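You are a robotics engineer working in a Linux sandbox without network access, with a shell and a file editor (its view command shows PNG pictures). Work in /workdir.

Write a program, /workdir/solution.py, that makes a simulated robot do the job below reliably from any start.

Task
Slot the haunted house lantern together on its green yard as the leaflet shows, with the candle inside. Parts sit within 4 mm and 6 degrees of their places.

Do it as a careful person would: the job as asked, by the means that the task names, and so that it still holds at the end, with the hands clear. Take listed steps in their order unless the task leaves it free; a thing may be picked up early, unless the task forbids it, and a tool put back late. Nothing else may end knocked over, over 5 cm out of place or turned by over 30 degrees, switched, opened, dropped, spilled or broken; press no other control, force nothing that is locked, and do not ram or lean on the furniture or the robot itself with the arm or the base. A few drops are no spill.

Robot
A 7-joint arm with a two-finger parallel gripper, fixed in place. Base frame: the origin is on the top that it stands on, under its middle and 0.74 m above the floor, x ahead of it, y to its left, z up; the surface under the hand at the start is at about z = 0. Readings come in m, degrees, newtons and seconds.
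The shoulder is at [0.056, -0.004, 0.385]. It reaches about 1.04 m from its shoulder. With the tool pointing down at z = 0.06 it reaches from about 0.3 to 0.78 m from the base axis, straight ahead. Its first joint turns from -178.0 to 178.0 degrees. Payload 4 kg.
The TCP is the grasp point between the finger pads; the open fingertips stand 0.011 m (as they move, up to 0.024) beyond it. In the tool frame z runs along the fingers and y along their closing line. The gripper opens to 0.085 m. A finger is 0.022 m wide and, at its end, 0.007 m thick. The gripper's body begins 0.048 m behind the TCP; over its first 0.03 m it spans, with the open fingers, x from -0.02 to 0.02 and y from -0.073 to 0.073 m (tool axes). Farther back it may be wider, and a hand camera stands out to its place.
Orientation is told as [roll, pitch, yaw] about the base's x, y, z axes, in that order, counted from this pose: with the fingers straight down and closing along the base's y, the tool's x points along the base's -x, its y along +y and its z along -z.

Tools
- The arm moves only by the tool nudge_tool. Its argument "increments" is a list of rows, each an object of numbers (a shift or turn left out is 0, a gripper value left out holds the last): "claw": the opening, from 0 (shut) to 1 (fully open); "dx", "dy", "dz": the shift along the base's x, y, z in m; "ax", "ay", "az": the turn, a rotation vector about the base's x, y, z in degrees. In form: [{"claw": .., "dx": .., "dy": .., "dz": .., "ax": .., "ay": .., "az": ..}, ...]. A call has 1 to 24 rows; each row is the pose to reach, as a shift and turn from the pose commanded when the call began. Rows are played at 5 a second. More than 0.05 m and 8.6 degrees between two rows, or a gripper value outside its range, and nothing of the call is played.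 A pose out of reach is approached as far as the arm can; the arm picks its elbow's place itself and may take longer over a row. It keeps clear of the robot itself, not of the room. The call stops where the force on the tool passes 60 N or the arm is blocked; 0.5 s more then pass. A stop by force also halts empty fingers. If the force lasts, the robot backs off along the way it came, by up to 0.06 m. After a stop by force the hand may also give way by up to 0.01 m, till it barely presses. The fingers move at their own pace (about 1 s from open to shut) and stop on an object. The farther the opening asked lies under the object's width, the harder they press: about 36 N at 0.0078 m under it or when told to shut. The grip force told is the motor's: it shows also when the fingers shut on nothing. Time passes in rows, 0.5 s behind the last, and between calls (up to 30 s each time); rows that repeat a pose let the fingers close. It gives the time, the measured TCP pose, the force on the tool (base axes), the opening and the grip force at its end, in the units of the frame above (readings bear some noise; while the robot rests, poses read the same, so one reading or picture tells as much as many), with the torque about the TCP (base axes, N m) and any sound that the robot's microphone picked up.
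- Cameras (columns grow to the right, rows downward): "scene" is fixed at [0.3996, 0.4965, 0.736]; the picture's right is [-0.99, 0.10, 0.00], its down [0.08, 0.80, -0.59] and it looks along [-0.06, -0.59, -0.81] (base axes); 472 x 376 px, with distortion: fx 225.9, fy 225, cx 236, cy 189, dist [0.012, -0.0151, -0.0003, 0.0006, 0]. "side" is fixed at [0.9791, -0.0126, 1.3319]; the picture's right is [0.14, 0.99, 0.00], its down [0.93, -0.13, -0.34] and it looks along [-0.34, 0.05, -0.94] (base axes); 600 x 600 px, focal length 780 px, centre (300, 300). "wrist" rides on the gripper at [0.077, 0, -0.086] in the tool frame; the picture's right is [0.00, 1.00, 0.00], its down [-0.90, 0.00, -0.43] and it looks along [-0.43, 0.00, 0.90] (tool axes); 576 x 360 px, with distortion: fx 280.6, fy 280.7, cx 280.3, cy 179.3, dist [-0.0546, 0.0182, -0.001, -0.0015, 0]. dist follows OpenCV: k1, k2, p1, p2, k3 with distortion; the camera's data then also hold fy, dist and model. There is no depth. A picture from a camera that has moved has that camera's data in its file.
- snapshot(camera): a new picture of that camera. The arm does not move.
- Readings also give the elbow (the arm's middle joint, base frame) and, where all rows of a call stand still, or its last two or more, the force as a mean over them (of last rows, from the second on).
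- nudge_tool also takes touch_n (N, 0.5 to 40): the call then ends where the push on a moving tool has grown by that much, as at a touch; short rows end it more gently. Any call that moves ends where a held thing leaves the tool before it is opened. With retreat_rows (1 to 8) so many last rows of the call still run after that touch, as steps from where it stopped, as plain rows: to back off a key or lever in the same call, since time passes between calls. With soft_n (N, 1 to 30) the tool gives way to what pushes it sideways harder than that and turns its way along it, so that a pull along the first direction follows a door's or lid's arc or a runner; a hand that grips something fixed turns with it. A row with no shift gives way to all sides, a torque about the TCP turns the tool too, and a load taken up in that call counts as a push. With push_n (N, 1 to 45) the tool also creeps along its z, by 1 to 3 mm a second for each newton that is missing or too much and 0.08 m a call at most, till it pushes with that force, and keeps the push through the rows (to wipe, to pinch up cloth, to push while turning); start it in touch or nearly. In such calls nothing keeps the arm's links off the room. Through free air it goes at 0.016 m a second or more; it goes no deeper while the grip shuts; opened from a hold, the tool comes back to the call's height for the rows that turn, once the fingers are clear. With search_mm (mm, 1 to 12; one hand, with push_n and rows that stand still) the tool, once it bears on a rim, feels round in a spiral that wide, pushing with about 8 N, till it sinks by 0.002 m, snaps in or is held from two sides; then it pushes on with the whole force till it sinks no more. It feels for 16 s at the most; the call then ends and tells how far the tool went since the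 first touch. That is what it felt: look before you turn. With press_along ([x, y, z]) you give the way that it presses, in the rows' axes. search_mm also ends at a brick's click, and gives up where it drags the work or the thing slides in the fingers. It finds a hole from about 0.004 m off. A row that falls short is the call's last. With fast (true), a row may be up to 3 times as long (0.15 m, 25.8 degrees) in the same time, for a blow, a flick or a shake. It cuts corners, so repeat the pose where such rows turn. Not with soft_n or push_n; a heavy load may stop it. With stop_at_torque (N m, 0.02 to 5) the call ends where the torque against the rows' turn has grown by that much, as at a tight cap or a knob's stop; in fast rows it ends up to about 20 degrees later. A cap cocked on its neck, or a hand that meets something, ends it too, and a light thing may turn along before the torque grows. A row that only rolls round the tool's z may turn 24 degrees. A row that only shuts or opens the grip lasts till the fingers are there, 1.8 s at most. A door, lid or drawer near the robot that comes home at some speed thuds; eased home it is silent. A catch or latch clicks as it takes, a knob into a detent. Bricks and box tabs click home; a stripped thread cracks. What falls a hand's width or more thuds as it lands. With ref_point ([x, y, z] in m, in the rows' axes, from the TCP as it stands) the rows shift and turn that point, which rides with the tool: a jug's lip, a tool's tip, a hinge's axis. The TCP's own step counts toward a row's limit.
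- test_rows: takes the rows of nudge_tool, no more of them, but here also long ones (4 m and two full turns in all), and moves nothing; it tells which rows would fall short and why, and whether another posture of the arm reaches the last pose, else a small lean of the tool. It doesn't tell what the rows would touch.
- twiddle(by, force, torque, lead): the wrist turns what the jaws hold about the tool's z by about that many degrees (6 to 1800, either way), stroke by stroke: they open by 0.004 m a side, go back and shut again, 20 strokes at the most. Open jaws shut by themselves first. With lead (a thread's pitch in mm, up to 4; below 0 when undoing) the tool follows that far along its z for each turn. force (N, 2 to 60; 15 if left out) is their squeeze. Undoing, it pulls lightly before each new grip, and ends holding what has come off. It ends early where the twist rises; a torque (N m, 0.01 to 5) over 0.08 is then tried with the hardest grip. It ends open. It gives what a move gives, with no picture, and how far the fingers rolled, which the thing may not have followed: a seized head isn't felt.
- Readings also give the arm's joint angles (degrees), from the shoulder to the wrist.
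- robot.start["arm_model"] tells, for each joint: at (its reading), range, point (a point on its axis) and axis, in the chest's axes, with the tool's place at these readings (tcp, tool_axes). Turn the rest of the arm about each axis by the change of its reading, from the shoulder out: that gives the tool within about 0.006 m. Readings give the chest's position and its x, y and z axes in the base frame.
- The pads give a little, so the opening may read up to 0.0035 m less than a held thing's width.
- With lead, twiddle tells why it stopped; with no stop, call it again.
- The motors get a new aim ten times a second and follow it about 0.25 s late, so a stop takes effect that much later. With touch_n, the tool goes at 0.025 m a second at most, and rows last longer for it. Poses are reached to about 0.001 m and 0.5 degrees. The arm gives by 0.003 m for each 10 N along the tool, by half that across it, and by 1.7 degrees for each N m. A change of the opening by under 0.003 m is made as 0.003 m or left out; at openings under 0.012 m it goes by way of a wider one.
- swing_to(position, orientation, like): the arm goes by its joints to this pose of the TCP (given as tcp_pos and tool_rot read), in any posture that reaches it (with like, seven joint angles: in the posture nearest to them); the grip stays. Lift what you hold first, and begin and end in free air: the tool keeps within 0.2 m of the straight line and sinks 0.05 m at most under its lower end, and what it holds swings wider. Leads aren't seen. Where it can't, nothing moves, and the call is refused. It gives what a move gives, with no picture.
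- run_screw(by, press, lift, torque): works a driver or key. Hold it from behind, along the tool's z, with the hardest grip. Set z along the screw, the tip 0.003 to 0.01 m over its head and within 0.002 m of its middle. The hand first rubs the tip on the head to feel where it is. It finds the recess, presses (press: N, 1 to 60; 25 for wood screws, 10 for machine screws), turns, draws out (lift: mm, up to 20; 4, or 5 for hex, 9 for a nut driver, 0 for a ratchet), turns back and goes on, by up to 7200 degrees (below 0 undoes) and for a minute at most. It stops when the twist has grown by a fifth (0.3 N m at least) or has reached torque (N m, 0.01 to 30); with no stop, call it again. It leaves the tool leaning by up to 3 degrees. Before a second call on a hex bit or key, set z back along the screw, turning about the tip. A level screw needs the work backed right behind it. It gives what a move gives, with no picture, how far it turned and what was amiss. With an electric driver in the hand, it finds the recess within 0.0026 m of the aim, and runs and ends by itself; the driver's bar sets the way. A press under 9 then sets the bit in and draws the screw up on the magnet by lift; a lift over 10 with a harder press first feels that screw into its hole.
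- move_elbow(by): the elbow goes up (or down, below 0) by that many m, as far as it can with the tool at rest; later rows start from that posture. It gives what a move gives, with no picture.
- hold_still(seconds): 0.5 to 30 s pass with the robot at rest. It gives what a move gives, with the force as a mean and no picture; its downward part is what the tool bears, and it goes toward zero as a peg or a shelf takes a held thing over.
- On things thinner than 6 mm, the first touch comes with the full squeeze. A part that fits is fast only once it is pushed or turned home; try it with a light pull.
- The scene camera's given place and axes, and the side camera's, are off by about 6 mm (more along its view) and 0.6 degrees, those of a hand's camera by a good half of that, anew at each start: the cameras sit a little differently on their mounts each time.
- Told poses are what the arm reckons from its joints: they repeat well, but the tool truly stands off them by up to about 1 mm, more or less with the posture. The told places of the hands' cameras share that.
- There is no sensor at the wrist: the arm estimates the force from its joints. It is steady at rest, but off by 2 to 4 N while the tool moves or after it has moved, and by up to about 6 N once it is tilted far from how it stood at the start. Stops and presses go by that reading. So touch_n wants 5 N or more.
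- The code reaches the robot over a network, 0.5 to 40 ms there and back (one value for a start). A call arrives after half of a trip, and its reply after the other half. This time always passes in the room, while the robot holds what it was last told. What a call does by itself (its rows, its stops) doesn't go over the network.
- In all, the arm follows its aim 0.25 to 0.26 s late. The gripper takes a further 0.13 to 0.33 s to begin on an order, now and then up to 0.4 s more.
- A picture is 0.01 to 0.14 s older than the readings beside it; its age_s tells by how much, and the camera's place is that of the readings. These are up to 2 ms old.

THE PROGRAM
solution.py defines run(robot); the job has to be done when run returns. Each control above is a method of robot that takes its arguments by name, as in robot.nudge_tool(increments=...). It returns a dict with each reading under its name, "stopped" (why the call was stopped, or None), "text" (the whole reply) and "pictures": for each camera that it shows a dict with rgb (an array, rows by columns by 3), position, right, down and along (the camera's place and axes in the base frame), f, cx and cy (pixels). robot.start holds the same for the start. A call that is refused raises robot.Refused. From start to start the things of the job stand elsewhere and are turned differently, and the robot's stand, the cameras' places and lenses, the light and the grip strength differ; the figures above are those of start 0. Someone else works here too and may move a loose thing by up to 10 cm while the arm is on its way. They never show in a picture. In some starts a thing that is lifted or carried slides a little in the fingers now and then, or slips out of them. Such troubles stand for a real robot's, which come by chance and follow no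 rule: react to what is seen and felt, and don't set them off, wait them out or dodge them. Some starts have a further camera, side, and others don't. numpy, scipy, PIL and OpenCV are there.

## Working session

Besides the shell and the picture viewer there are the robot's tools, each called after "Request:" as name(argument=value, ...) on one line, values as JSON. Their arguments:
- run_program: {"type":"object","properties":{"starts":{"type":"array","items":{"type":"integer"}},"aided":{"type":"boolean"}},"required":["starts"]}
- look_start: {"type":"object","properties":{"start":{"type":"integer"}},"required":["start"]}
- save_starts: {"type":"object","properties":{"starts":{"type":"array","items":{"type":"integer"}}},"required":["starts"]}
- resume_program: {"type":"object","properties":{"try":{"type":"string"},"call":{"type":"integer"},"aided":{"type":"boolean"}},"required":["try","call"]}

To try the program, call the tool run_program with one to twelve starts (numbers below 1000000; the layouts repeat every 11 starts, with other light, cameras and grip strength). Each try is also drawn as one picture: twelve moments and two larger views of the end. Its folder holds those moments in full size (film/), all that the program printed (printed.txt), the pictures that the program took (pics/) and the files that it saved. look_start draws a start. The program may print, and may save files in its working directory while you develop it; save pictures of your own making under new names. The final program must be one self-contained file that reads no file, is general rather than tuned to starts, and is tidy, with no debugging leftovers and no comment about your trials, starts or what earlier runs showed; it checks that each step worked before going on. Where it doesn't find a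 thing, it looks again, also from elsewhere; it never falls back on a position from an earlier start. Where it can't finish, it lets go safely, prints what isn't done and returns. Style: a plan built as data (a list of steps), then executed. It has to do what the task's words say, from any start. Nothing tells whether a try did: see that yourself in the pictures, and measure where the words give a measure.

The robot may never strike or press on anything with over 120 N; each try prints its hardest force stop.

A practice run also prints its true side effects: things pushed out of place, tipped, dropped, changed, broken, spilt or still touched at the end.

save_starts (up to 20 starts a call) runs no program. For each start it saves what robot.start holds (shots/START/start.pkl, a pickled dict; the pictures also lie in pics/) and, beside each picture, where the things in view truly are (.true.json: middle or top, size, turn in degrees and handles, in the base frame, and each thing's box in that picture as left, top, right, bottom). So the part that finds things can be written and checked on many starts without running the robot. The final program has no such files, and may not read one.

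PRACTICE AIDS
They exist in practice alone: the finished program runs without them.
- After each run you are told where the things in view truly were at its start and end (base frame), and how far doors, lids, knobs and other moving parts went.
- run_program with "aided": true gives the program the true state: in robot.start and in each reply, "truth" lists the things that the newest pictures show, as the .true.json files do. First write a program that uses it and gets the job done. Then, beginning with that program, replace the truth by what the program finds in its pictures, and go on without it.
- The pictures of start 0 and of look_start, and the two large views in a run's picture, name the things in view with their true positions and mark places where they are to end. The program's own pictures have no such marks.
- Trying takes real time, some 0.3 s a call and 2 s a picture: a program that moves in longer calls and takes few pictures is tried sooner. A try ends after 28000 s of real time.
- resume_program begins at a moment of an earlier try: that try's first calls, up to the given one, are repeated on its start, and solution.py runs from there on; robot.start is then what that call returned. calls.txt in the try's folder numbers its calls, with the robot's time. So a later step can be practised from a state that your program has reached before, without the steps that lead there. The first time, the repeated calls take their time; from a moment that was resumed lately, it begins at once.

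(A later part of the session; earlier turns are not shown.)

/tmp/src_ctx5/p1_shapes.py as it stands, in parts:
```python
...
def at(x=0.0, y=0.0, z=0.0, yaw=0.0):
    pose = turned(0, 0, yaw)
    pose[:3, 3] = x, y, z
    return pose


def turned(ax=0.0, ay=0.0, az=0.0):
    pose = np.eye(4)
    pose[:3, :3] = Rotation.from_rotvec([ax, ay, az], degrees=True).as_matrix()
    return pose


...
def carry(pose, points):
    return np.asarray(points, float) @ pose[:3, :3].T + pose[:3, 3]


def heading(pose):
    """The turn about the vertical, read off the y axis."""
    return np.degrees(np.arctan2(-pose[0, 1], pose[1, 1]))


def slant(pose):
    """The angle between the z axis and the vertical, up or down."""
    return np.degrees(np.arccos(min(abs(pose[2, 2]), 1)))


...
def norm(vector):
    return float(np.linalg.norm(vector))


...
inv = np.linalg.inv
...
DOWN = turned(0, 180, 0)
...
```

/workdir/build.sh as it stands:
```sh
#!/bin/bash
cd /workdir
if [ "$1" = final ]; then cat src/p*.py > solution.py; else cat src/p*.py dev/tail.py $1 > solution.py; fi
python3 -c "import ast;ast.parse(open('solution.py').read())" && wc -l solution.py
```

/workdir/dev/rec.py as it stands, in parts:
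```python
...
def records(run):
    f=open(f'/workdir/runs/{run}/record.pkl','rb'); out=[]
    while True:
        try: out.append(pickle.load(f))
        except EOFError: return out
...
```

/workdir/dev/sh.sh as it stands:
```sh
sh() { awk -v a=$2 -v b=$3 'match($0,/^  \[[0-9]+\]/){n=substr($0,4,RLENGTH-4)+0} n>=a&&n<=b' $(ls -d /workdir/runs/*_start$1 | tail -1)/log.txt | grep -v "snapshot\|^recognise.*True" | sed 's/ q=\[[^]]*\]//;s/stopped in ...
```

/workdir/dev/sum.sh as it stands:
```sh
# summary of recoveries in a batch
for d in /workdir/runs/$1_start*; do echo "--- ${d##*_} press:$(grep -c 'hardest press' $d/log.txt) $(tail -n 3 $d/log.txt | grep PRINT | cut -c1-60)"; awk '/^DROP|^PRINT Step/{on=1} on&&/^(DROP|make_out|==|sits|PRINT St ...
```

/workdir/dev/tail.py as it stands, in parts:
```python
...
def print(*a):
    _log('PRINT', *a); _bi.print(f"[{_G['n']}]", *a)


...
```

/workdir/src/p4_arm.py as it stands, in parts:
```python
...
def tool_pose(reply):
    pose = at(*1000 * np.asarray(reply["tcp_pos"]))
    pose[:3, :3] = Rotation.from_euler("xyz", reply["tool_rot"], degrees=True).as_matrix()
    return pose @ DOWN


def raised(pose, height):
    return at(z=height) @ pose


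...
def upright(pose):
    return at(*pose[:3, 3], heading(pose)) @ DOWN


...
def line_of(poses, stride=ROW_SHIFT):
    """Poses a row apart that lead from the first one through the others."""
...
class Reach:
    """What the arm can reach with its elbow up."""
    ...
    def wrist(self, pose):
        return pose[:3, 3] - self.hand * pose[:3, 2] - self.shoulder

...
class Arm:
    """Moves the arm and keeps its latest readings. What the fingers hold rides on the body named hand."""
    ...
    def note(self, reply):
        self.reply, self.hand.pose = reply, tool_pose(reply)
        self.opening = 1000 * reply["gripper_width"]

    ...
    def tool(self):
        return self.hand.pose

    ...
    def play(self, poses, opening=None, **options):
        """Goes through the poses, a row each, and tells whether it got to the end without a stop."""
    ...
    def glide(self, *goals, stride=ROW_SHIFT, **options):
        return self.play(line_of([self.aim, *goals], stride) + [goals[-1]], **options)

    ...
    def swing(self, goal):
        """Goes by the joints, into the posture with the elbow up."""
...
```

```bash
cd /workdir; bash dev/sum.sh 014; source dev/sh.sh; sed -i 's/ q=\\\[\[^\]\]\*\\\]\/\/;/ XXq\/\/;/' dev/sh.sh; cat dev/sh.sh | cut -c150-400; source dev/sh.sh; sh 13 176 197 260
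```

```text
--- start13 press:172 PRINT The lantern is built.

   bat 6 16;True [0.82 0.76 0.8 ]  [ 0.1 -0.1 0.3] tilt 90/90 ;grip w=72 seat roof True ;PRINT Step 7, bat: the part is not in the fingers.;True [0.77 0.8 0.79]  [-0.6 0.4 0.1] tilt 90/91 ;grip w=72 seat roof True ;PRINT Step 7, bat: stopped in row 4: the arm was blocked (forearm on something outside); the command;held w=72 seat fittings board False ;PRINT Step 7, bat: stopped in row 1: the arm was blocked (forearm on something outside); the command;False [0. 0.1 0.13]  [ 51.5 323.4 -17.4] tilt 90/119 ;True [0.86 0.96 0.82]  [ 0.1 -0.1 -0.1] tilt 90/89 ;grip w=72 seat roof True ;sits True;
   gravestone 0 11;True [0.55 0.73 0.72]  [-0.4 -0.3 1.2] tilt 14/15 ;grip w=6.0 seat yard True ;sits True;
   fence 2 8;True [0.78 0.73 0.79]  [-0.1 0.4 -0. ] tilt 0/1 ;grip w=6.0 seat yard True ;sits True;

--- start14 press:0 PRINT The lantern is built.

   candle 5 12;True [0.89 0.77 0.88]  [ 0.1 0.1 -0.5] tilt 0/0 ;grip w=36 seat yard True ;sits True;
   gravestone 0 11;True [0.88 0.69 0.58]  [-0.2 -0.5 -0.1] tilt 90/90 ;grip w=6.0 seat yard True ;sits True;
   fence 2 9;True [0.71 0.73 0.82]  [ 0.2 -1. 0.4] tilt 0/0 ;grip w=6.0 seat yard True ;sits True;

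--- start15 press:262 PRINT The lantern is built.

   narrow wall 8 17;True [0.79 0.68 0.66]  [-0.4 -0.3 -0.4] tilt 90/90 ;grip w=64 seat yard False ;sits 1: the arm was blocked (forearm on something outside); the commanded pose is now the measured o;PRINT Step 4, narrow wall: stopped in row 1: the arm was blocked (forearm on something outside); the;grip w=6.0 seat yard True ;sits True;
   roof 0 12;True [0.82 0.65 0.62]  [ 0. -0. 0.] tilt 0/0 ;grip w=28 seat yard True ;sits True;
   tree 10 33;True [0.89 0.86 0.92]  [-0. 0. 0.5] tilt 90/90 ;grip w=16 seat fittings board False ;PRINT Step 8, tree: stopped in row 1: the held thing left the tool; the commanded pose is now the me;True [0.91 0.86 0.8 ]  [-0.3 0.2 -0.1] tilt 90/90 ;grip w=58 seat fittings board False ;PRINT Step 8, tree: the part is not in the fingers.;True [0.73 0.72 0.73]  [0.3 0. 0.7] tilt 8/8 ;grip w=6.0 seat yard True ;sits True;

--- start16 press:0 PRINT The lantern is built.

   door wall 4 11;True [0.99 0.85 0.87]  [ 0.1 -0.3 0.1] tilt 0/0 ;grip w=6.0 seat yard True ;sits True;
   gravestone 1 11;True [0.54 0.81 0.71]  [ 0.4 -0.1 0.4] tilt 0/0 ;grip w=6.0 seat yard True ;sits True;
   gravestone 2 21;True [0.54 0.72 0.77]  [-0.3 -0.4 0.6] tilt 0/0 ;grip w=6.0 seat yard True ;sits True;

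--- start17 press:0 PRINT Step 10, fence: the arm fell short of where it was sen
PRINT Stopped: the fence could not be put in its place. Not 

   tree 2 35;held w=6.0 seat fittings board False ;True [0.84 0.93 0.78]  [-0.7 0.5 -0.2] tilt 0/0 ;grip w=6.0 seat yard True ;sits True;
   gravestone 2 20;True [0.46 0.74 0.75]  [0.5 0.8 0.3] tilt 0/0 ;grip w=6.0 seat yard True ;sits True;
   fence 0 22;held w=6.0 seat parts board False ;settled fence [-15.9 -0.6 0.3 -0.1 0.2 -0. ];held w=6.0 seat parts board False ;settled fence [-12.5 0.3 0. 0. 0.1 0.2];False [0.34 0.3 0.33]  [ -3.4 -180.8 76.1] tilt 29/18 ;False [0.1 0. 0.1]  [ 18.2 -99.5 98.8] tilt 0/37 ;False [0.12 0.23 0.4 ]  [ 22.4 -199.8 -118.2] tilt 29/97 ;False [0.21 0.23 0.4 ]  [-4.6 -1.2 5.2] tilt 29/4 ;False [0.37 0.47 0.26]  [-14.5 0.3 -11.1] tilt 29/5 ;False [0.29 0.1 0.34]  [ -5.9 -166. 100.9] tilt 29/26 ;

--- start18 press:0 PRINT Step 4, narrow wall: no grip was found that the hand h
PRINT Stopped: the narrow wall could not be put in its place

   candle 8 12;True [0.89 0.65 0.74]  [-0.3 -0.3 -0.3] tilt 59/59 ;grip w=36 seat yard True ;sits True;
   narrow wall 3 20;False [0.02 0.37 0.33]  [ 5.6 24.9 79.3] tilt 90/138 ;True [0.92 0.84 0.94]  [-0.1 0.4 -0.6] tilt 90/89 ;PRINT Step 4, narrow wall: no grip was found that the hand has room for.;True [0.91 0.92 0.76]  [ 0.3 1.5 -0.3] tilt 90/90 ;PRINT Step 4, narrow wall: no grip was found that the hand has room for.;True [0.83 0.93 0.92]  [ 0.7 1.4 -0.5] tilt 90/90 ;PRINT Step 4, narrow wall: no grip was found that the hand has room for.;True [0.94 0.93 0.93]  [ 0.1 0.8 -0.6] tilt 90/90 ;PRINT Step 4, narrow wall: no grip was found that the hand has room for.;True [0.89 0.93 0.92]  [-0.1 -

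ep -v "snapshot\|^recognise.*True" | sed 's/ XXq//;s/stopped in row/row/;s/: the force on the tool changed by as much as was asked.*/ touch/;s/cpu.*//;s/  */ /g' | cut -c1-${4:-170}; }
 [176] nudge 3 t=417 p=[397.7 140. 307.2] r=[0.0, -10.3, 37.7] F=[1.5, 1.6, 2.3] w=85.1 q=[ 31 8 13 119 -8 44 -156] 
make_out bat True [441.2 187.2 23.9 79.8 52.6 53.6] [0.77 0.8 0.79] TRUE-est [-0.6 0.4 0.1] yaw 57.2 tilt 90/91 
find bat [441.24 187.23 23.89 79.82 52.56 53.63] TRUE-est [-0.6 0.4 0.1] yaw 57.2 tilt 90/91 
== bat grip [ 0. 17. 19. -47. 47. 81.] w=72 seat roof [ 0. 0. 72. -0.] final=True 
 [178] nudge 1 t=447 p=[397.7 140. 307. ] r=[0.0, -10.2, 37.8] F=[1.6, 1.4, 2.4] w=85.1 q=[ 31 8 13 119 -8 44 -156] 
 [179] nudge 20 t=452 p=[478.2 164.7 120.9] r=[-1.4, -29.0, 147.8] F=[-2.1, -1.6, 3.8] w=85.1 q=[ 0 56 -14 85 -9 62 -37] 
 [180] nudge 4 t=453 p=[487.6 167.5 91.1] r=[-1.7, -30.9, 158.7] F=[-1.6, -0.5, 3.6] w=85.1 q=[ 2 62 -15 76 -5 68 -31] 
 [181] nudge 14 {'touch_n': 9} t=456 p=[459.1 179.1 39.6] r=[-1.7, -30.9, 158.6] F=[-1.1, -0.2, 4.4] w=85.1 q=[ 3 66 -15 81 -6 59 -31] 
 [182] nudge 1 t=458 p=[459.1 178.8 40.5] r=[-1.7, -30.8, 158.6] F=[-1.2, -0.1, 3.9] w=72.0 q=[ 3 66 -15 81 -6 59 -31] 
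 [183] nudge 5 t=460 p=[459. 178.9 63. ] r=[-1.7, -30.8, 158.6] F=[-0.9, -0.1, 0.5] w=72.0 q=[ 3 63 -15 82 -6 61 -31] 
 [184] nudge 20 t=464 p=[358.1 330.7 236.1] r=[0.3, 49.1, -180.0] F=[1.3, -0.8, 0.1] w=72.0 q=[ 115 43 52 128 61 17 -134] 
 [185] nudge 4 t=466 p=[359.1 329.6 240.2] r=[-0.8, 58.2, 178.7] F=[-0.7, -1.1, 0.5] w=72.0 q=[ 123 54 59 130 68 15 -150] STOP row 4: the arm was blocked (forearm on something outside); the commanded pose is now the measured o the forearm leant on something, u
PRINT Step 7, bat: row 4: the arm was blocked (forearm on something outside); the commanded pose is now the measured one.
 [186] nudge 5 {'touch_n': 15} t=469 p=[359.1 329.2 280.4] r=[-0.7, 58.2, 178.7] F=[0.4, -0.9, -0.6] w=72.0 q=[ 123 45 58 129 65 22 -141] hardest press of base, trunk or arm so far: 41 N / stops so far: 1
choose raises no grip was found that the hand has room for
 [187] nudge 5 {'touch_n': 15} t=472 p=[359. 329.4 320. ] r=[-0.8, 58.2, 178.7] F=[1.1, -0.2, -0.8] w=72.0 q=[ 129 42 68 127 50 23 -121] hardest press of base, trunk or arm so far: 41 N / stops so far: 1
== bat held [ 0. 17. 19. -47. 47. 81.] w=72 seat fittings board [-90. -60. 15. 6.3] final=False 
 [188] nudge 6 {'touch_n': 20} t=477 p=[361.2 328.8 321. ] r=[-3.2, 56.8, 175.9] F=[0.7, -1.4, 0.0] w=72.0 q=[ 131 44 72 127 39 19 -110] STOP row 1: the arm was blocked (forearm on something outside); the commanded pose is now the measured o the forearm leant 
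 [189] nudge 20 t=479 p=[375.3 326.2 321.2] r=[-5.2, 55.4, 173.7] F=[-0.3, -1.0, 1.1] w=72.0 q=[129 45 76 127 28 15 -98] STOP row 1: the arm was blocked (forearm on something outside); the commanded pose is now the measured o the forearm leant on something, up
 [190] nudge 20 {'touch_n': 7.0} t=484 p=[375.5 325.6 271.9] r=[-5.2, 55.4, 173.7] F=[1.0, -0.6, 2.6] w=72.0 q=[ 126 53 72 129 24 8 -101] hardest press of base, trunk or arm so far: 80 N / stops so far: 3
 [191] nudge 20 {'touch_n': 7.0} t=488 p=[376. 326.1 221.7] r=[-5.6, 55.2, 173.3] F=[1.0, -0.3, 2.4] w=72.0 q=[ 123 61 67 130 19 1 -104] the forearm leant on something, up to 26 N / hardest press of base, trunk or arm so far: 80 N / stops so far: 3
 [192] nudge 20 {'touch_n': 7.0} t=490 p=[377.3 324.4 214.3] r=[-5.4, 55.4, 173.3] F=[0.7, -0.5, 0.8] w=72.0 q=[ 122 63 67 130 18 0 -104] STOP row 6 touch
 [193] nudge 1 t=491 p=[377.4 323.9 214.5] r=[-5.2, 55.4, 173.3] F=[0.8, -0.7, 0.8] w=85.1 q=[ 122 63 67 130 18 1 -104] the forearm leant on something, up to 19 N / hardest press of base, trunk or arm so far: 80 N / stops so far: 3
 [194] nudge 6 t=492 p=[379.4 316.4 217.8] r=[-4.6, 55.8, 172.8] F=[0.5, 0.0, -0.1] w=85.1 q=[ 122 62 67 131 18 1 -104] STOP row 2: the arm was blocked (forearm on something outside); the commanded pose is now the measured o the forearm leant on something, up 
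 [195] nudge 12 {'touch_n': 20} t=496 p=[385.8 308.7 286.3] r=[-4.0, 56.2, 172.0] F=[2.0, -0.6, -0.6] w=85.1 q=[126 54 76 129 6 9 -82] STOP row 5: the arm was blocked; the commanded pose is now the measured one the forearm leant on something, up to 64 N / hard
 [196] nudge 15 t=498 p=[388.6 305.7 287.9] r=[-5.8, 55.1, 169.7] F=[0.5, 0.2, 1.7] w=85.1 q=[126 54 79 129 -11 10 -64] STOP row 1: the arm was blocked (forearm on something outside); the commanded pose is now the measured o the forearm leant on something, up 
find raises row 1: the arm was blocked (forearm on something outside); the commanded pose is now the measured one
PRINT Step 7, bat: row 1: the arm was blocked (forearm on something outside); the commanded pose is now the measured one.
 [197] nudge 5 {'touch_n': 15} t=500 p=[392.9 300.2 315. ] r=[-5.7, 55.1, 168.9] F=[0.1, 1.2, 0.5] w=85.1 q=[127 52 83 128 -9 13 -63] STOP row 4: the arm was blocked; the commanded pose is now the measured one the forearm leant on something, up to 55 N / harde
```

```bash
cd /workdir/dev; export OMP_NUM_THREADS=1 OPENBLAS_NUM_THREADS=1; cat > elb2.py <<'E'
exec(open('/workdir/dev/rec.py').read())
for run in sys.argv[1:]:
    R=records(run); reach=Reach(R[0][3]); yard=[r[4] for r in R if r[4] and r[4]['bodies']][-1]['bodies'][0][1]
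    rows=[]
    for n,name,kw,rep,st in R:
        if isinstance(rep,dict) and 'elbow' in rep:
            p=tool_pose(rep); w=reach.wrist(p); e=1000*np.array(rep['elbow'])-reach.shoulder
            side=np.array([-w[1],w[0],0])/norm(w[:2])
            rows.append((n,e@side,carry(inv(yard),e+reach.shoulder)[1],np.degrees(np.arcsin(p[:3,2]@side)),slant(p),rep['joint angles'][2],rep['joint angles'][5],norm(w[:2]),e[2]+385,'leant' in str(rep['stopped']) or 'forearm' in str(rep['stopped'])))
    A=np.array(rows,float)[4:]
    print(run,'hd %d'%heading(yard),'stray',A[:,1].min().round(),A[:,1].max().round(),'| most behind',A[A[:,2].argmax()].round().astype(int),'| hits',A[A[:,9]>0][:2].round().astype(int).tolist())
E
python3 elb2.py 009_start12 009_start15 009_start16 009_start17 009_start18 009_start19 009_start20 009_start21 009_start22 009_start23 009_start24 009_start9 014_start13 014_start15 014_start17 013_start9 013_start10 013_start11 013_start12; cd ..; source dev/sh.sh; sh 15 94 108 230
```

```text
009_start12 hd 45 stray -240.0 17.0 | most behind [167  -7 249 -29  30   0  69 595 653   0] | hits []
009_start15 hd 86 stray -223.0 0.0 | most behind [  7   0 177  -6  10   2  76 533 729   0] | hits []
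009_start16 hd 45 stray -230.0 14.0 | most behind [251  -6 181 -10  10   0  62 500 737   0] | hits []
009_start17 hd 51 stray -227.0 27.0 | most behind [208 -31 240  -8  10 -14  47 382 781   0] | hits []
009_start18 hd 48 stray -207.0 20.0 | most behind [  7 -41 199  -7  10 -23  59 392 789   0] | hits []
009_start19 hd 56 stray -231.0 45.0 | most behind [263 -11 202 -10  10  -2  59 479 746   0] | hits []
009_start20 hd 44 stray -198.0 25.0 | most behind [  7   9 198  -8  10   6  69 501 744   0] | hits []
009_start21 hd 43 stray -261.0 -17.0 | most behind [146 -44 162  -8  10 -25  44 325 792   0] | hits []
009_start22 hd 46 stray -281.0 48.0 | most behind [154  26 254 -29  30  11  66 588 653   0] | hits []
009_start23 hd 44 stray -234.0 52.0 | most behind [195  34 289 -30  30  14  65 594 648   0] | hits []
009_start24 hd 89 stray -257.0 -3.0 | most behind [  24 -129  232    8   10  -67   59  361  773    0] | hits []
009_start9 hd 44 stray -217.0 14.0 | most behind [  7   4 172  -6  10   4  75 536 727   0] | hits []
014_start13 hd 89 stray -223.0 255.0 | most behind [197 255 545 -54  55  83  13 328 639   0] | hits [[185, 213, 532, -58, 58, 59, 15, 333, 627, 1], [188, 213, 535, -56, 57, 72, 19, 333, 684, 1]]
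014_start15 hd 86 stray -224.0 270.0 | most behind [105 262 496 -41  44 120  44 271 699   1] | hits [[103, 261, 495, -42, 44, 115, 38, 271, 699, 1], [104, 260, 494, -42, 44, 115, 37, 271, 699, 1]]
014_start17 hd 51 stray -284.0 313.0 | most behind [ 397  -28  447    0    1 -164   68  135  775    0] | hits []
013_start9 hd 44 stray -245.0 198.0 | most behind [111   9 400  -6  10  -5  49 148 789   0] | hits []
013_start10 hd 43 stray -262.0 124.0 | most behind [341 119 373 -44  45  39  38 598 512   0] | hits []
013_start11 hd 46 stray -266.0 102.0 | most behind [276 -70 312  20  20  46  73 255 798   0] | hits []
013_start12 hd 45 stray -242.0 -3.0 | most behind [271 -30 315 -57  58 -20  89 707 367   0] | hits []
held narrow wall [-0.2 0.3 0.8 0.2 -0.2 0.2] TRUE-est [ 0.8 -0.3 1. ] yaw -0.1 tilt 0/0
 [95] nudge 4 {'touch_n': 7.0} t=235 p=[415.4 239.3 94.7] r=[0.3, 45.3, 176.4] F=[0.1, 1.9, -0.9] w=64.5 q=[ 104 77 60 136 27 -27 -112] 
held narrow wall [-0.2 0.2 0.8 0.2 -0.2 0.2] TRUE-est [ 0.2 -0. 0.6] yaw -0.2 tilt 0/0
 [97] nudge 6 {'touch_n': 7.0} t=237 p=[416.1 239. 85.3] r=[0.3, 45.3, 176.4] F=[-2.0, 3.0, -0.9] w=64.5 q=[ 103 78 59 136 26 -27 -113] 
 [98] nudge 20 {'touch_n': 7.0} t=242 p=[416.2 239.5 66.6] r=[0.3, 45.3, 176.4] F=[-0.7, 0.4, -0.1] w=64.5 q=[ 103 81 57 135 24 -28 -113] STOP row 18 touch
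 [99] nudge 20 {'touch_n': 7.0} t=243 p=[416.2 239.6 66.6] r=[0.3, 45.3, 176.4] F=[-0.6, 1.5, -0.7] w=64.5 q=[ 103 81 57 135 23 -28 -113] STOP row 4 touch
press narrow wall -0.6
 [100] nudge 1 t=244 p=[416.2 239.5 66.5] r=[0.3, 45.3, 176.4] F=[-0.7, 1.4, -1.4] w=78.3 q=[ 103 81 57 135 23 -28 -113] 
 [101] nudge 6 t=246 p=[373. 241.9 108.7] r=[0.3, 45.3, 176.4] F=[-1.4, 2.4, -0.3] w=78.3 q=[ 110 72 58 140 24 -21 -111] 
 [102] nudge 17 {'touch_n': 20} t=262 p=[378.5 236.6 418.2] r=[-0.7, 44.2, 174.8] F=[-2.5, 3.1, -2.2] w=78.3 q=[139 41 115 123 -22 38 -23] the forearm leant on something, up to 54 N / hardest press of base, trunk or arm so far: 54
 [103] swing 0 t=263 p=[379. 235.5 419.1] r=[-0.8, 44.3, 174.8] F=[-1.7, 1.7, -2.0] w=78.3 q=[139 41 115 123 -22 38 -23] STOP the arm was blocked (forearm on something outside); the commanded pose is now the measured one the forea
 [104] nudge 16 t=263 p=[379.1 235.4 418.8] r=[-0.8, 44.3, 174.8] F=[0.3, 3.5, -1.3] w=78.3 q=[139 41 115 123 -22 37 -23] STOP row 1: the arm was blocked (forearm on something outside); the commanded pose is now the measured o the
measure raises row 1: the arm was blocked (forearm on something outside); the commanded pose is now the measured one
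find raises row 1: the arm was blocked (forearm on something outside); the commanded pose is now the measured one
sits raises row 1: the arm was blocked (forearm on something outside); the commanded pose is now the measured one
PRINT Step 4, narrow wall: row 1: the arm was blocked (forearm on something outside); the commanded pose is now the measured one.
 [105] nudge 5 {'touch_n': 15} t=265 p=[381.6 231.7 450.9] r=[-0.7, 44.2, 174.3] F=[-0.4, 1.0, -3.0] w=78.3 q=[139 41 120 118 -21 44 -21] STOP row 4: the arm was blocked (forearm on the robot's body); the commanded pose is now the
 [106] nudge 2 {'touch_n': 20} t=266 p=[381.4 231.8 450.5] r=[-0.7, 44.1, 174.3] F=[-0.3, 1.4, -1.7] w=78.3 q=[139 41 120 118 -21 44 -21] the forearm leant on something, up to 47 N / hardest press of base, trunk or arm so far: 61 
 [107] swing 0 t=278 p=[382. 232. 450.4] r=[0.1, -0.1, -163.2] F=[-0.8, -0.1, -1.0] w=78.3 q=[ 38 12 2 85 0 83 -18] the forearm leant on something, up to 20 N / hardest press of base, trunk or arm so far: 61 N / stops so far: 3
 [108] nudge 12 t=281 p=[452.5 231.7 227.9] r=[-0.1, -19.6, 174.8] F=[-1.3, 0.5, 2.0] w=78.3 q=[ 25 42 2 82 -11 74 -24] hardest press of base, trunk or arm so far: 61 N / stops so far: 3
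```

```bash
cd /workdir; cat > dev/ex5.py <<'E'


def _run(robot):
    arm = Arm(robot)
    def show(t):
        w = arm.reach.wrist(arm.tool); e = 1000 * np.array(arm.reply['elbow']) - arm.reach.shoulder
        _bi.print(t, 'stray', round(e @ np.array([-w[1], w[0], 0]) / norm(w[:2])), np.round(arm.reply['joint angles']).astype(int), np.round(1000 * np.array(arm.reply['elbow'])), round(arm.reply['clock']), arm.reply['stopped'] or '')
    def up(by):
        try:
            arm.note(robot.move_elbow(by=by)); show('  up')
        except robot.Refused as e:
            _bi.print('refused', e)
    arm.glide(raised(arm.aim, 420 - arm.tool[2, 3])); show('start')
    up(0.3)
    _bi.print(arm.reply['text'][:600])
    home = at(420, 240, 330, 176) @ DOWN
    arm.swing(raised(home, 80)); show('swung')
    arm.glide(home); show('home')
    for tilt in (20, 40, 58):
        arm.glide(at(420, 240, 330, 176) @ turned(0, tilt, 0) @ DOWN); show(f'tilt {tilt}')
        up(0.3)
    for x, y, z in ((380, 300, 300), (359, 330, 240), (359, 330, 330)):
        arm.glide(at(x, y, z, 176) @ turned(0, 58, 0) @ DOWN); show(f'at {x, y, z}')
        up(0.3)
    arm.glide(home); show('home')
    up(0.3)
E
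./build.sh dev/ex5.py
```

```text
1786 solution.py
```

Request:
run_program(starts=[13], aided=true)

```text
start 13: the program ran to its end; ended at 30 s after 18 calls; force stops 0; side effects: none; picture: runs/015_start13/film.png
truly, at the start (base frame, m): lantern yard middle [0.41, 0.33, 0.011], turned 90.0 degrees; round-window wall middle [0.334, 0.12, 0.055], turned 89.0 degrees; narrow wall middle [0.331, 0.005, 0.055], turned 89.0 degrees; narrow wall middle [0.383, 0.664, 0.055], turned 83.0 degrees; door wall middle [0.398, 0.118, 0.055], turned 89.0 degrees; rooftop bat middle [0.462, 0.117, 0.035], turned 89.0 degrees; bare tree middle [0.318, 0.672, 0.069], turned 83.0 degrees; gravestone middle [0.448, 0.657, 0.036], turned 83.0 degrees; gravestone middle [0.459, 0.002, 0.036], turned 89.0 degrees; picket fence middle [0.395, 0.003, 0.034], turned 89.0 degrees; picket fence middle [0.526, 0.115, 0.034], turned 89.0 degrees; battery candle middle [0.474, 0.538, 0.05], turned 83.0 degrees; tower roof middle [0.341, 0.558, 0.06], turned 83.0 degrees; lantern parts board middle [0.429, 0.063, 0.01], turned 89.0 degrees
truly, at the end (base frame, m): lantern yard middle [0.41, 0.33, 0.011], turned 90.0 degrees; round-window wall middle [0.334, 0.12, 0.055], turned 89.0 degrees; narrow wall middle [0.331, 0.005, 0.055], turned 89.0 degrees; narrow wall middle [0.383, 0.664, 0.055], turned 83.0 degrees; door wall middle [0.398, 0.118, 0.055], turned 89.0 degrees; rooftop bat middle [0.462, 0.117, 0.035], turned 89.0 degrees; bare tree middle [0.318, 0.672, 0.069], turned 83.0 degrees; gravestone middle [0.448, 0.657, 0.036], turned 83.0 degrees; gravestone middle [0.459, 0.002, 0.036], turned 89.0 degrees; picket fence middle [0.395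, 0.003, 0.034], turned 89.0 degrees; picket fence middle [0.526, 0.115, 0.034], turned 89.0 degrees; battery candle middle [0.474, 0.538, 0.05], turned 83.0 degrees; tower roof middle [0.341, 0.558, 0.06], turned 83.0 degrees; lantern parts board middle [0.429, 0.063, 0.01], turned 89.0 degrees; lantern leaflet middle [0.083, 0.383, 0.133], turned 104.0 degrees
start stray -46 [ 23  27 -20  70   9  84 138] [236.  68. 761.] 1 
  up stray -45 [ 23  27 -20  70   9  84 138] [237.  69. 761.] 2 
clock: 2.2
tcp_pos: [0.4636, 0.2842, 0.4199]
tool_rot: [0.0, 0.0, 0.0]
contact_force: [0.6, 0.3, 0.2]
wrist_torque: [-0.15, 0.04, 0.02]
gripper_width: 0.0851
gripper_force: 0.0
joint angles: [23.0, 27.1, -20.5, 70.4, 9.2, 84.1, 137.6]
elbow: [0.2371, 0.0691, 0.7609]
out of reach, approached as far as the arm can: row 1
chest position: [-0.0001, -0.0001, 0.3848]
chest axes: [[1.0, 0.0, 0.0], [0.0, 1.0, 0.0], [0.0, 0.0, 1.0]]
swung stray -6 [ 34  18   0  85   0  78 -37] [168.  65. 786.] 12 
home stray -6 [ 34  21   0  95   0  64 -38] [189.  79. 778.] 13 
tilt 20 stray -1 [ 47  13   4 111  20  45 -61] [128.  65. 795.] 14 
  up stray -1 [ 47  13   4 111  20  45 -61] [128.  65. 795.] 15 
tilt 40 stray 21 [  76   12   21  126   58   35 -106] [ 88.  84. 796.] 17 
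  up stray 21 [  76   12   21  126   58   35 -106] [ 88.  84. 796.] 18 
tilt 58 stray 19 [  79   20   13  135   90   50 -150] [ 93. 143. 779.] 20 
  up stray 19 [  79   20   13  135   90   50 -150] [ 93. 143. 779.] 20 
at (380, 300, 300) stray 15 [  86   29    8  129   81   54 -152] [ 81. 202. 753.] 22 
  up stray 15 [  86   29    8  129   81   54 -152] [ 81. 202. 754.] 22 
at (359, 330, 240) stray 21 [  90   40    8  126   82   54 -162] [ 68. 271. 706.] 24 
  up stray 20 [  90   40    8  126   82   54 -162] [ 68. 270. 707.] 25 
at (359, 330, 330) stray 10 [  88   26    6  122   73   59 -143] [ 70. 185. 762.] 26 
  up stray 10 [  88   26    6  122   73   59 -143] [ 70. 186. 762.] 27 
home stray -45 [ 19  22 -20  95   8  64 -45] [211.  46. 775.] 30 
  up stray -45 [ 19  22 -20  95   8  64 -45] [211.  46. 775.] 30
```

```bash
cd /workdir; python3 - <<'E'
s=open('dev/ex5.py').read().split("    up(0.3)\n")[0]
s+='''    def P(x, y, z, r, p, yaw):
        return at(z=110, yaw=-75) @ tool_pose(dict(tcp_pos=np.array([x, y, z]) / 1000, tool_rot=[r, p, yaw]))
    for a, b, stage in ((P(459, 179, 63, -1.7, -30.8, 158.6), P(359, 330, 240, 0, 58, 179), 0), (P(459, 179, 63, -1.7, -30.8, 158.6), P(359, 330, 240, 0, 58, 179), 5),
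                        (P(480, 300, 150, 0, -20, 170), P(415, 239, 66, 0, 45.3, 176.4), 0), (P(480, 300, 150, 0, -20, 170), P(415, 239, 66, 0, 45.3, 176.4), 5)):
        arm.swing(raised(upright(a), 450 - a[2, 3])); arm.glide(a); show('a')
        way = line_of([arm.aim, raised(arm.aim, 130)] + [raised(p, 350 + 0 * p[2, 3] - p[2, 3]) for p in arm.reach.way(a, b)] + [b])
        if not stage:
            arm.play(way); show('b'); up(0.3); up(0.3)
        else:
            for i in range(0, len(way), stage):
                arm.play(way[i:i + stage]); show(f' stage {i}')
            up(0.3)
        arm.glide(raised(arm.aim, 400 - arm.aim[2, 3])); show('raised'); up(0.1)
'''
open('dev/ex5.py','w').write(s)
E
./build.sh dev/ex5.py
```

```text
1786 solution.py
```

Request:
run_program(starts=[13], aided=true)

```text
start 13: the program ran to its end; ended at 76 s after 37 calls; force stops 0; side effects: none; picture: runs/016_start13/film.png
truly, at the start (base frame, m): lantern yard middle [0.41, 0.33, 0.011], turned 90.0 degrees; round-window wall middle [0.334, 0.12, 0.055], turned 89.0 degrees; narrow wall middle [0.331, 0.005, 0.055], turned 89.0 degrees; narrow wall middle [0.383, 0.664, 0.055], turned 83.0 degrees; door wall middle [0.398, 0.118, 0.055], turned 89.0 degrees; rooftop bat middle [0.462, 0.117, 0.035], turned 89.0 degrees; bare tree middle [0.318, 0.672, 0.069], turned 83.0 degrees; gravestone middle [0.448, 0.657, 0.036], turned 83.0 degrees; gravestone middle [0.459, 0.002, 0.036], turned 89.0 degrees; picket fence middle [0.395, 0.003, 0.034], turned 89.0 degrees; picket fence middle [0.526, 0.115, 0.034], turned 89.0 degrees; battery candle middle [0.474, 0.538, 0.05], turned 83.0 degrees; tower roof middle [0.341, 0.558, 0.06],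 turned 83.0 degrees; lantern parts board middle [0.429, 0.063, 0.01], turned 89.0 degrees
truly, at the end (base frame, m): lantern yard middle [0.41, 0.33, 0.011], turned 90.0 degrees; round-window wall middle [0.334, 0.12, 0.055], turned 89.0 degrees; narrow wall middle [0.331, 0.005, 0.055], turned 89.0 degrees; narrow wall middle [0.383, 0.664, 0.055], turned 83.0 degrees; door wall middle [0.398, 0.118, 0.055], turned 89.0 degrees; rooftop bat middle [0.462, 0.117, 0.035], turned 89.0 degrees; bare tree middle [0.318, 0.672, 0.069], turned 83.0 degrees; gravestone middle [0.448, 0.657, 0.036], turned 83.0 degrees; gravestone middle [0.459, 0.002, 0.036], turned 89.0 degrees; picket fence middle [0.395, 0.003, 0.034], turned 89.0 degrees; picket fence middle [0.526, 0.115, 0.034], turned 89.0 degrees; battery candle middle [0.474, 0.538, 0.05], turned 83.0 degrees; tower roof middle [0.341, 0.558, 0.06], turned 83.0 degrees
start stray -46 [ 23  27 -20  70   9  84 138] [236.  68. 761.] 1 
a stray -8 [-70  54  -1  73 -14  80 -22] [ 171. -324.  629.] 13 
b stray 27 [  13   18   18  132   84   49 -142] [189.  24. 785.] 19 
  up stray 27 [  13   18   18  132   84   49 -142] [190.  24. 784.] 20 
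  up stray 27 [  13   18   18  132   84   49 -142] [189.  24. 785.] 21 
raised stray 15 [  13   11   17  128   76   53 -129] [139.  13. 798.] 22 
  up stray 15 [  13   11   17  128   76   53 -129] [139.  13. 798.] 23 
a stray -11 [-71  54  -2  74 -14  80 -21] [ 167. -324.  631.] 30 
 stage 0 stray -8 [-70  44  -1  64 -15  99 -26] [ 152. -274.  690.] 32 
 stage 5 stray -14 [-55  28  -4  81  -6  82 -32] [ 171. -166.  755.] 33 
 stage 10 stray -12 [-35  16  -4 100  10  57 -50] [149. -69. 790.] 35 
 stage 15 stray 0 [-10  10   5 119  49  42 -96] [132. -19. 799.] 36 
 stage 20 stray 31 [  15   18   20  132   84   48 -142] [189.  28. 784.] 38 
  up stray 31 [  15   18   20  132   84   48 -142] [190.  28. 784.] 38 
raised stray 17 [  15   11   20  128   76   53 -128] [138.  15. 798.] 40 
  up stray 18 [  15   11   20  128   76   53 -128] [139.  16. 798.] 40 
a stray -8 [-54  49  -1  62 -10  86 -30] [ 241. -259.  663.] 48 
b stray -47 [ -37   41  -12  141  126   52 -174] [ 276. -167.  705.] 54 
  up stray -47 [ -37   41  -12  141  126   52 -175] [ 276. -167.  705.] 55 
  up stray -47 [ -37   41  -12  141  126   52 -175] [ 276. -167.  705.] 56 
raised stray -9 [-41   2 -13 124  62  39 -96] [ 66. -13. 805.] 58 
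  up stray -9 [-41   2 -13 124  62  39 -96] [ 66. -13. 805.] 59 
a stray -15 [-55  49  -3  62  -8  86 -31] [ 236. -263.  662.] 64 
 stage 0 stray -11 [-55  45  -2  49  -9 103 -33] [ 227. -245.  683.] 66 
 stage 5 stray -8 [-52  20  -1  92   0  68 -28] [ 146. -119.  779.] 68 
 stage 10 stray -3 [-35   8   3 117  30  37 -62] [104. -38. 802.] 69 
 stage 15 stray 5 [ -23   19    6  137  102   32 -146] [181. -58. 783.] 71 
 stage 20 stray -53 [ -38   41  -13  141  125   52 -174] [ 274. -172.  704.] 72 
  up stray -53 [ -38   41  -13  141  125   52 -174] [ 273. -172.  704.] 73 
raised stray -9 [-43   2 -15 124  62  39 -96] [ 67. -14. 805.] 75 
  up stray -9 [-43   2 -15 124  62  39 -96] [ 67. -14. 805.] 76
```

```bash
cd /workdir; source dev/sh.sh; sh() { awk -v a=$2 -v b=$3 'match($0,/^  \[[0-9]+\]/){n=substr($0,4,RLENGTH-4)+0} n>=a&&n<=b' /workdir/runs/$1/log.txt | grep -v "snapshot\|^recognise.*True" | sed 's/stopped in row/row/;s/: the force on the tool changed by as much as was asked.*/ touch/;s/cpu.*//;s/ F=\[[^]]*\]//;s/  */ /g' | cut -c1-${4:-170}; }; declare -f sh > dev/sh.sh; sh 014_start15 85 94; echo; sh 014_start17 316 345; echo ...; sh 014_start17 385 416
```

```text
 [85] nudge 1 t=209 p=[214.6 182.5 290.7] r=[0.3, -20.2, -2.2] w=78.8 q=[ -4 29 -105 138 52 69 46] 
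 [86] nudge 20 t=214 p=[366.1 221.5 128.4] r=[0.0, -3.4, -115.1] w=78.8 q=[ 6 48 -47 115 53 45 -22] 
 [87] nudge 13 t=217 p=[395.9 228.3 117. ] r=[-0.5, -44.8, -137.0] w=78.8 q=[ 21 74 -39 63 32 100 -17] 
 [88] nudge 8 {'touch_n': 12} t=219 p=[396.2 229.1 85.6] r=[-0.4, -44.8, -136.9] w=78.8 q=[ 22 77 -37 62 32 97 -16] 
 [89] nudge 14 {'touch_n': 9} t=222 p=[364.9 199.5 42.9] r=[0.3, -44.8, -137.5] w=78.8 q=[ 19 78 -37 72 34 88 -20] 
 [90] nudge 1 t=224 p=[364.8 199.6 43.4] r=[0.2, -44.9, -137.5] w=64.5 q=[ 19 78 -37 72 34 88 -20] 
 [91] nudge 5 t=226 p=[365.3 200.2 66. ] r=[0.2, -44.8, -137.5] w=64.5 q=[ 19 76 -37 73 33 90 -20] 
 [92] nudge 20 t=230 p=[416. 239.7 102.3] r=[-0.2, 0.0, 176.4] w=64.5 q=[ 15 47 -28 110 39 33 -73] 
 [93] nudge 10 t=234 p=[417.2 239.7 99.3] r=[-0.2, 45.0, 176.0] w=64.5 q=[ 103 76 60 137 28 -27 -112] 
held narrow wall [-0.2 0.3 0.8 0.2 -0.2 0.2] TRUE-est [ 0.8 -0.3 1. ] yaw -0.1 tilt 0/0

 [316] nudge 3 t=744 p=[ 317.2 -152.6 86. ] r=[0.2, 0.1, -133.1] w=25.9 q=[-58 48 -38 134 80 27 -2] 
 [317] nudge 2 t=745 p=[ 316.4 -152.8 85.8] r=[0.2, 0.2, -133.1] w=25.9 q=[-58 48 -38 134 80 27 -2] 
 [318] nudge 1 t=747 p=[ 316.3 -152.1 86.6] r=[0.0, 0.2, -133.2] w=6.7 q=[-58 47 -38 134 80 27 -1] 
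DROP fence 0 22
PRINT Step 10, fence: the arm fell short of where it was sent.
 [319] nudge 5 {'touch_n': 15} t=749 p=[ 317.1 -153.1 126.4] r=[0.2, 0.2, -133.1] w=5.9 q=[-64 42 -46 133 66 32 12] 
== fence held [ -0. 0. 33. -0. 0. 180.] w=6.0 seat parts board [54.7 32. 0. -0. ] final=False 
 [320] nudge 5 t=751 p=[347.8 -99.6 86.1] r=[-0.3, 0.0, -133.7] w=5.9 q=[-47 48 -38 132 77 28 -10] 
held fence SLID [-2.6 0.2 19.6 0. -3. -0. ] TRUE-est [-42.5 2.8 0.2] yaw -3.3 tilt 4/3
== fence held [ 2. 0. 53. -5. 0. 180.] w=6.0 seat parts board [60. 45. 15. 0.] final=False 
 [322] nudge 4 t=754 p=[342.8 -86.2 105.8] r=[0.1, 2.7, -133.7] w=5.9 q=[-48 44 -40 135 75 25 -9] 
held fence SLID [-2.6 0.2 19.6 0. -3. -0. ] TRUE-est [-42.4 2. 0.6] yaw -3.3 tilt 1/0
 [324] nudge 4 {'touch_n': 7.0} t=757 p=[342.8 -85.4 99.4] r=[0.0, 3.1, -133.7] w=5.9 q=[-48 45 -38 136 78 24 -12] 
 [325] nudge 3 {'touch_n': 7.0} t=758 p=[343. -85.3 96.4] r=[0.0, 3.1, -133.7] w=5.9 q=[-47 45 -38 136 79 23 -13] 
 [326] nudge 20 {'touch_n': 7.0} t=760 p=[342.4 -85.3 87.3] r=[-0.1, 3.1, -133.7] w=5.9 q=[-46 47 -36 136 84 23 -17] STOP row 11 touch
 [327] nudge 20 {'touch_n': 7.0} t=762 p=[343.3 -85.3 86.5] r=[0.0, 3.1, -133.7] w=5.9 q=[-46 47 -36 136 84 23 -18] STOP row 4 touch
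press fence -1.2
 [328] nudge 1 t=763 p=[343.3 -85.3 86.4] r=[0.0, 3.1, -133.7] w=14.1 q=[-46 47 -36 136 84 23 -18] 
 [329] nudge 8 {'touch_n': 9} t=765 p=[341.9 -86.7 68.3] r=[0.0, -0.3, -133.8] w=14.1 q=[-42 50 -34 134 88 25 -23] 
 [330] nudge 1 t=766 p=[341.9 -86.7 68.3] r=[0.0, -0.2, -133.8] w=5.9 q=[-42 50 -34 134 88 25 -23] 
 [332] nudge 4 t=768 p=[341.7 -86.7 83.1] r=[0.0, -0.3, -133.8] w=5.9 q=[-43 47 -36 134 81 26 -17] 
settled fence [-15.9 -0.6 0.3 -0.1 0.2 -0. ]
 [333] nudge 4 t=770 p=[358. -88.1 86.6] r=[0.0, -0.3, -133.8] w=5.9 q=[-43 48 -38 132 75 28 -12] 
held fence SLID [-17. 0.1 15.8 -0. 2.9 0. ] TRUE-est [-28.3 1.1 16.3] yaw -2.2 tilt 0/3
== fence held [ 18. 0. 48. -5. 0. -180.] w=6.0 seat parts board [60. 45. 15. -0.1] final=False 
 [335] nudge 4 t=773 p=[353.8 -74.2 101.2] r=[-0.3, -2.8, -133.8] w=5.9 q=[-41 46 -40 131 69 32 -10] 
held fence SLID [-17. 0.1 15.8 -0. 2.9 0. ] TRUE-est [-28.6 0.9 16.7] yaw -2.2 tilt 3/0
 [337] nudge 4 {'touch_n': 7.0} t=776 p=[354.1 -74.1 94.9] r=[-0.3, -2.8, -133.8] w=5.9 q=[-40 46 -39 131 71 31 -12] 
 [338] nudge 3 {'touch_n': 7.0} t=777 p=[354. -74.1 91.9] r=[-0.3, -2.8, -133.8] w=5.9 q=[-39 47 -38 131 72 31 -12] 
 [339] nudge 20 {'touch_n': 7.0} t=782 p=[353.9 -72.9 67.8] r=[-0.3, -2.8, -133.8] w=5.9 q=[-37 50 -34 132 79 28 -20] 
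 [340] nudge 13 {'touch_n': 7.0} t=783 p=[354.7 -73.5 67.4] r=[0.2, -2.8, -133.9] w=5.9 q=[-36 50 -34 132 81 28 -21] STOP row 3 touch
 [341] nudge 13 {'touch_n': 7.0} t=784 p=[354.5 -73.7 67.4] r=[0.2, -2.8, -133.9] w=5.9 q=[-36 50 -34 132 81 28 -21] STOP row 4 touch
press fence -15.5
 [342] nudge 1 t=785 p=[353.8 -74.4 67.1] r=[0.2, -2.8, -133.4] w=14.1 q=[-36 50 -34 132 81 28 -21] 
 [343] nudge 7 {'touch_n': 9} t=787 p=[341.5 -87.2 68. ] r=[-0.1, -0.1, -133.5] w=14.1 q=[-41 49 -32 134 87 24 -22] 
 [344] nudge 1 t=788 p=[341.5 -87.2 68.1] r=[-0.1, -0.1, -133.5] w=5.9 q=[-41 49 -32 134 87 24 -22] 
...
 [386] nudge 20 t=928 p=[396.7 45.8 304.1] r=[-0.2, -10.0, -127.2] w=20.0 q=[-33 34 -70 106 36 76 3] 
 [387] nudge 18 t=932 p=[442.9 20. 303.6] r=[0.2, -9.9, 136.3] w=20.0 q=[-34 29 -46 99 14 67 -60] 
make_out fence False [282.1 112.3 42.4 -38.1 91.5 30.4] [0.12 0.23 0.4 ] TRUE-est [ 22.4 -199.8 -118.2] yaw 2.7 tilt 29/97 
 [389] nudge 9 t=965 p=[284.3 -73.9 289.2] r=[0.1, -20.0, 136.4] w=20.0 q=[-64 21 -49 117 7 67 -33] 
 [391] nudge 20 t=969 p=[230.5 44.9 302.4] r=[0.1, -11.1, -115.0] w=20.0 q=[ -65 13 -101 131 20 63 17] 
 [392] nudge 3 t=970 p=[225.6 57.5 303.5] r=[0.0, -9.8, -103.7] w=20.0 q=[ -64 16 -107 132 23 63 20] 
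 [394] nudge 20 t=975 p=[213.2 30.6 306.3] r=[0.0, -5.5, 147.7] w=20.0 q=[-110 17 -125 135 11 59 -55] 
 [395] nudge 20 t=980 p=[199.8 0.9 309.1] r=[-0.1, -0.7, 33.2] w=20.0 q=[-150 19 -153 139 10 58 -157] 
 [396] nudge 4 t=982 p=[199.2 -0. 309.5] r=[-0.1, -0.6, 28.0] w=20.0 q=[-172 18 -168 140 4 57 -150] out of reach, approached as far as the arm can: row 2 (row 2: the arm 
find raises the arm fell short of where it was sent
sits raises the arm fell short of where it was sent
 [397] nudge 5 {'touch_n': 15} t=984 p=[198.6 0.1 349.9] r=[-0.1, -0.6, 28.0] w=20.0 q=[-164 22 -164 133 6 68 -156] 
 [398] nudge 8 t=987 p=[ 294.3 -127.2 303.9] r=[0.1, -9.6, 28.0] w=20.0 q=[-141 -9 -91 128 -23 53 -88] 
 [400] nudge 20 t=991 p=[ 428.5 -155.3 290.6] r=[0.2, -19.7, 142.3] w=20.0 q=[-175 -45 -120 86 -32 91 22] 
 [401] nudge 3 t=992 p=[ 435.6 -156.7 289.4] r=[0.1, -19.9, 148.0] w=20.0 q=[-175 -46 -121 84 -31 91 25] 
 [403] nudge 20 t=997 p=[356.2 -3.6 289.1] r=[-0.1, -19.7, -97.9] w=20.0 q=[-129 -18 -133 119 8 54 72] 
 [404] nudge 2 t=998 p=[352.7 4.3 289.6] r=[0.3, -20.0, -92.1] w=20.0 q=[-127 -16 -136 120 11 52 72] 
make_out fence False [ 340.6 -111.5 22. 0.1 -4.6 -128. ] [0.21 0.23 0.4 ] TRUE-est [-4.6 -1.2 5.2] yaw -6.0 tilt 29/4 
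 [406] nudge 8 t=1030 p=[521.3 -40.9 303.4] r=[-0.2, -10.0, -92.0] w=20.0 q=[-156 -31 -140 91 -11 63 104] 
 [408] nudge 20 t=1035 p=[493.9 -81.5 303.8] r=[0.2, -9.9, 153.5] w=20.0 q=[-160 -43 -116 85 -36 86 20] 
 [409] nudge 20 t=1040 p=[ 466.9 -122.5 304. ] r=[-0.1, -10.0, 39.3] w=20.0 q=[-155 -49 -89 104 -59 86 -63] 
 [410] nudge 3 t=1041 p=[ 464. -127.3 303.8] r=[-0.1, -10.0, 27.9] w=20.0 q=[-154 -50 -86 105 -60 86 -73] 
 [412] nudge 20 t=1045 p=[ 564.1 -146.5 293.5] r=[0.0, -16.8, 113.7] w=20.0 q=[-175 -68 -88 64 -72 118 -5] out of reach, approached as far as the arm can: row 16 (row 16:
find raises the arm fell short of where it was sent
PRINT Step 10, fence: the arm fell short of where it was sent.
 [413] nudge 5 {'touch_n': 15} t=1046 p=[ 563. -145. 313.6] r=[-0.4, -16.3, 113.8] w=20.0 q=[-175 -65 -90 63 -70 118 -6] out of reach, approached as far as the arm can: r
 [414] nudge 9 t=1048 p=[ 455.4 -175.3 301.8] r=[-0.1, -18.5, 114.0] w=20.0 q=[-175 -60 -92 82 -56 110 12] out of reach, approached as far as the arm can: row 5 (row 5: j
find raises the arm fell short of where it was sent
PRINT Step 10, fence: the arm fell short of where it was sent.
 [415] nudge 5 {'touch_n': 15} t=1050 p=[ 455.3 -173.8 341.4] r=[0.2, -18.2, 114.0] w=20.0 q=[-175 -60 -85 79 -57 117 13] 
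 [416] nudge 4 t=1051 p=[ 455.3 -173.9 341.6] r=[0.1, -18.2, 114.0] w=20.0 q=[-175 -60 -85 79 -57 117 13] out of reach, approached as far as the arm can: row 1 (row 1: jo
find raises the arm fell short of where it was sent
PRINT Step 10, fence: the arm fell short of where it was sent.
```

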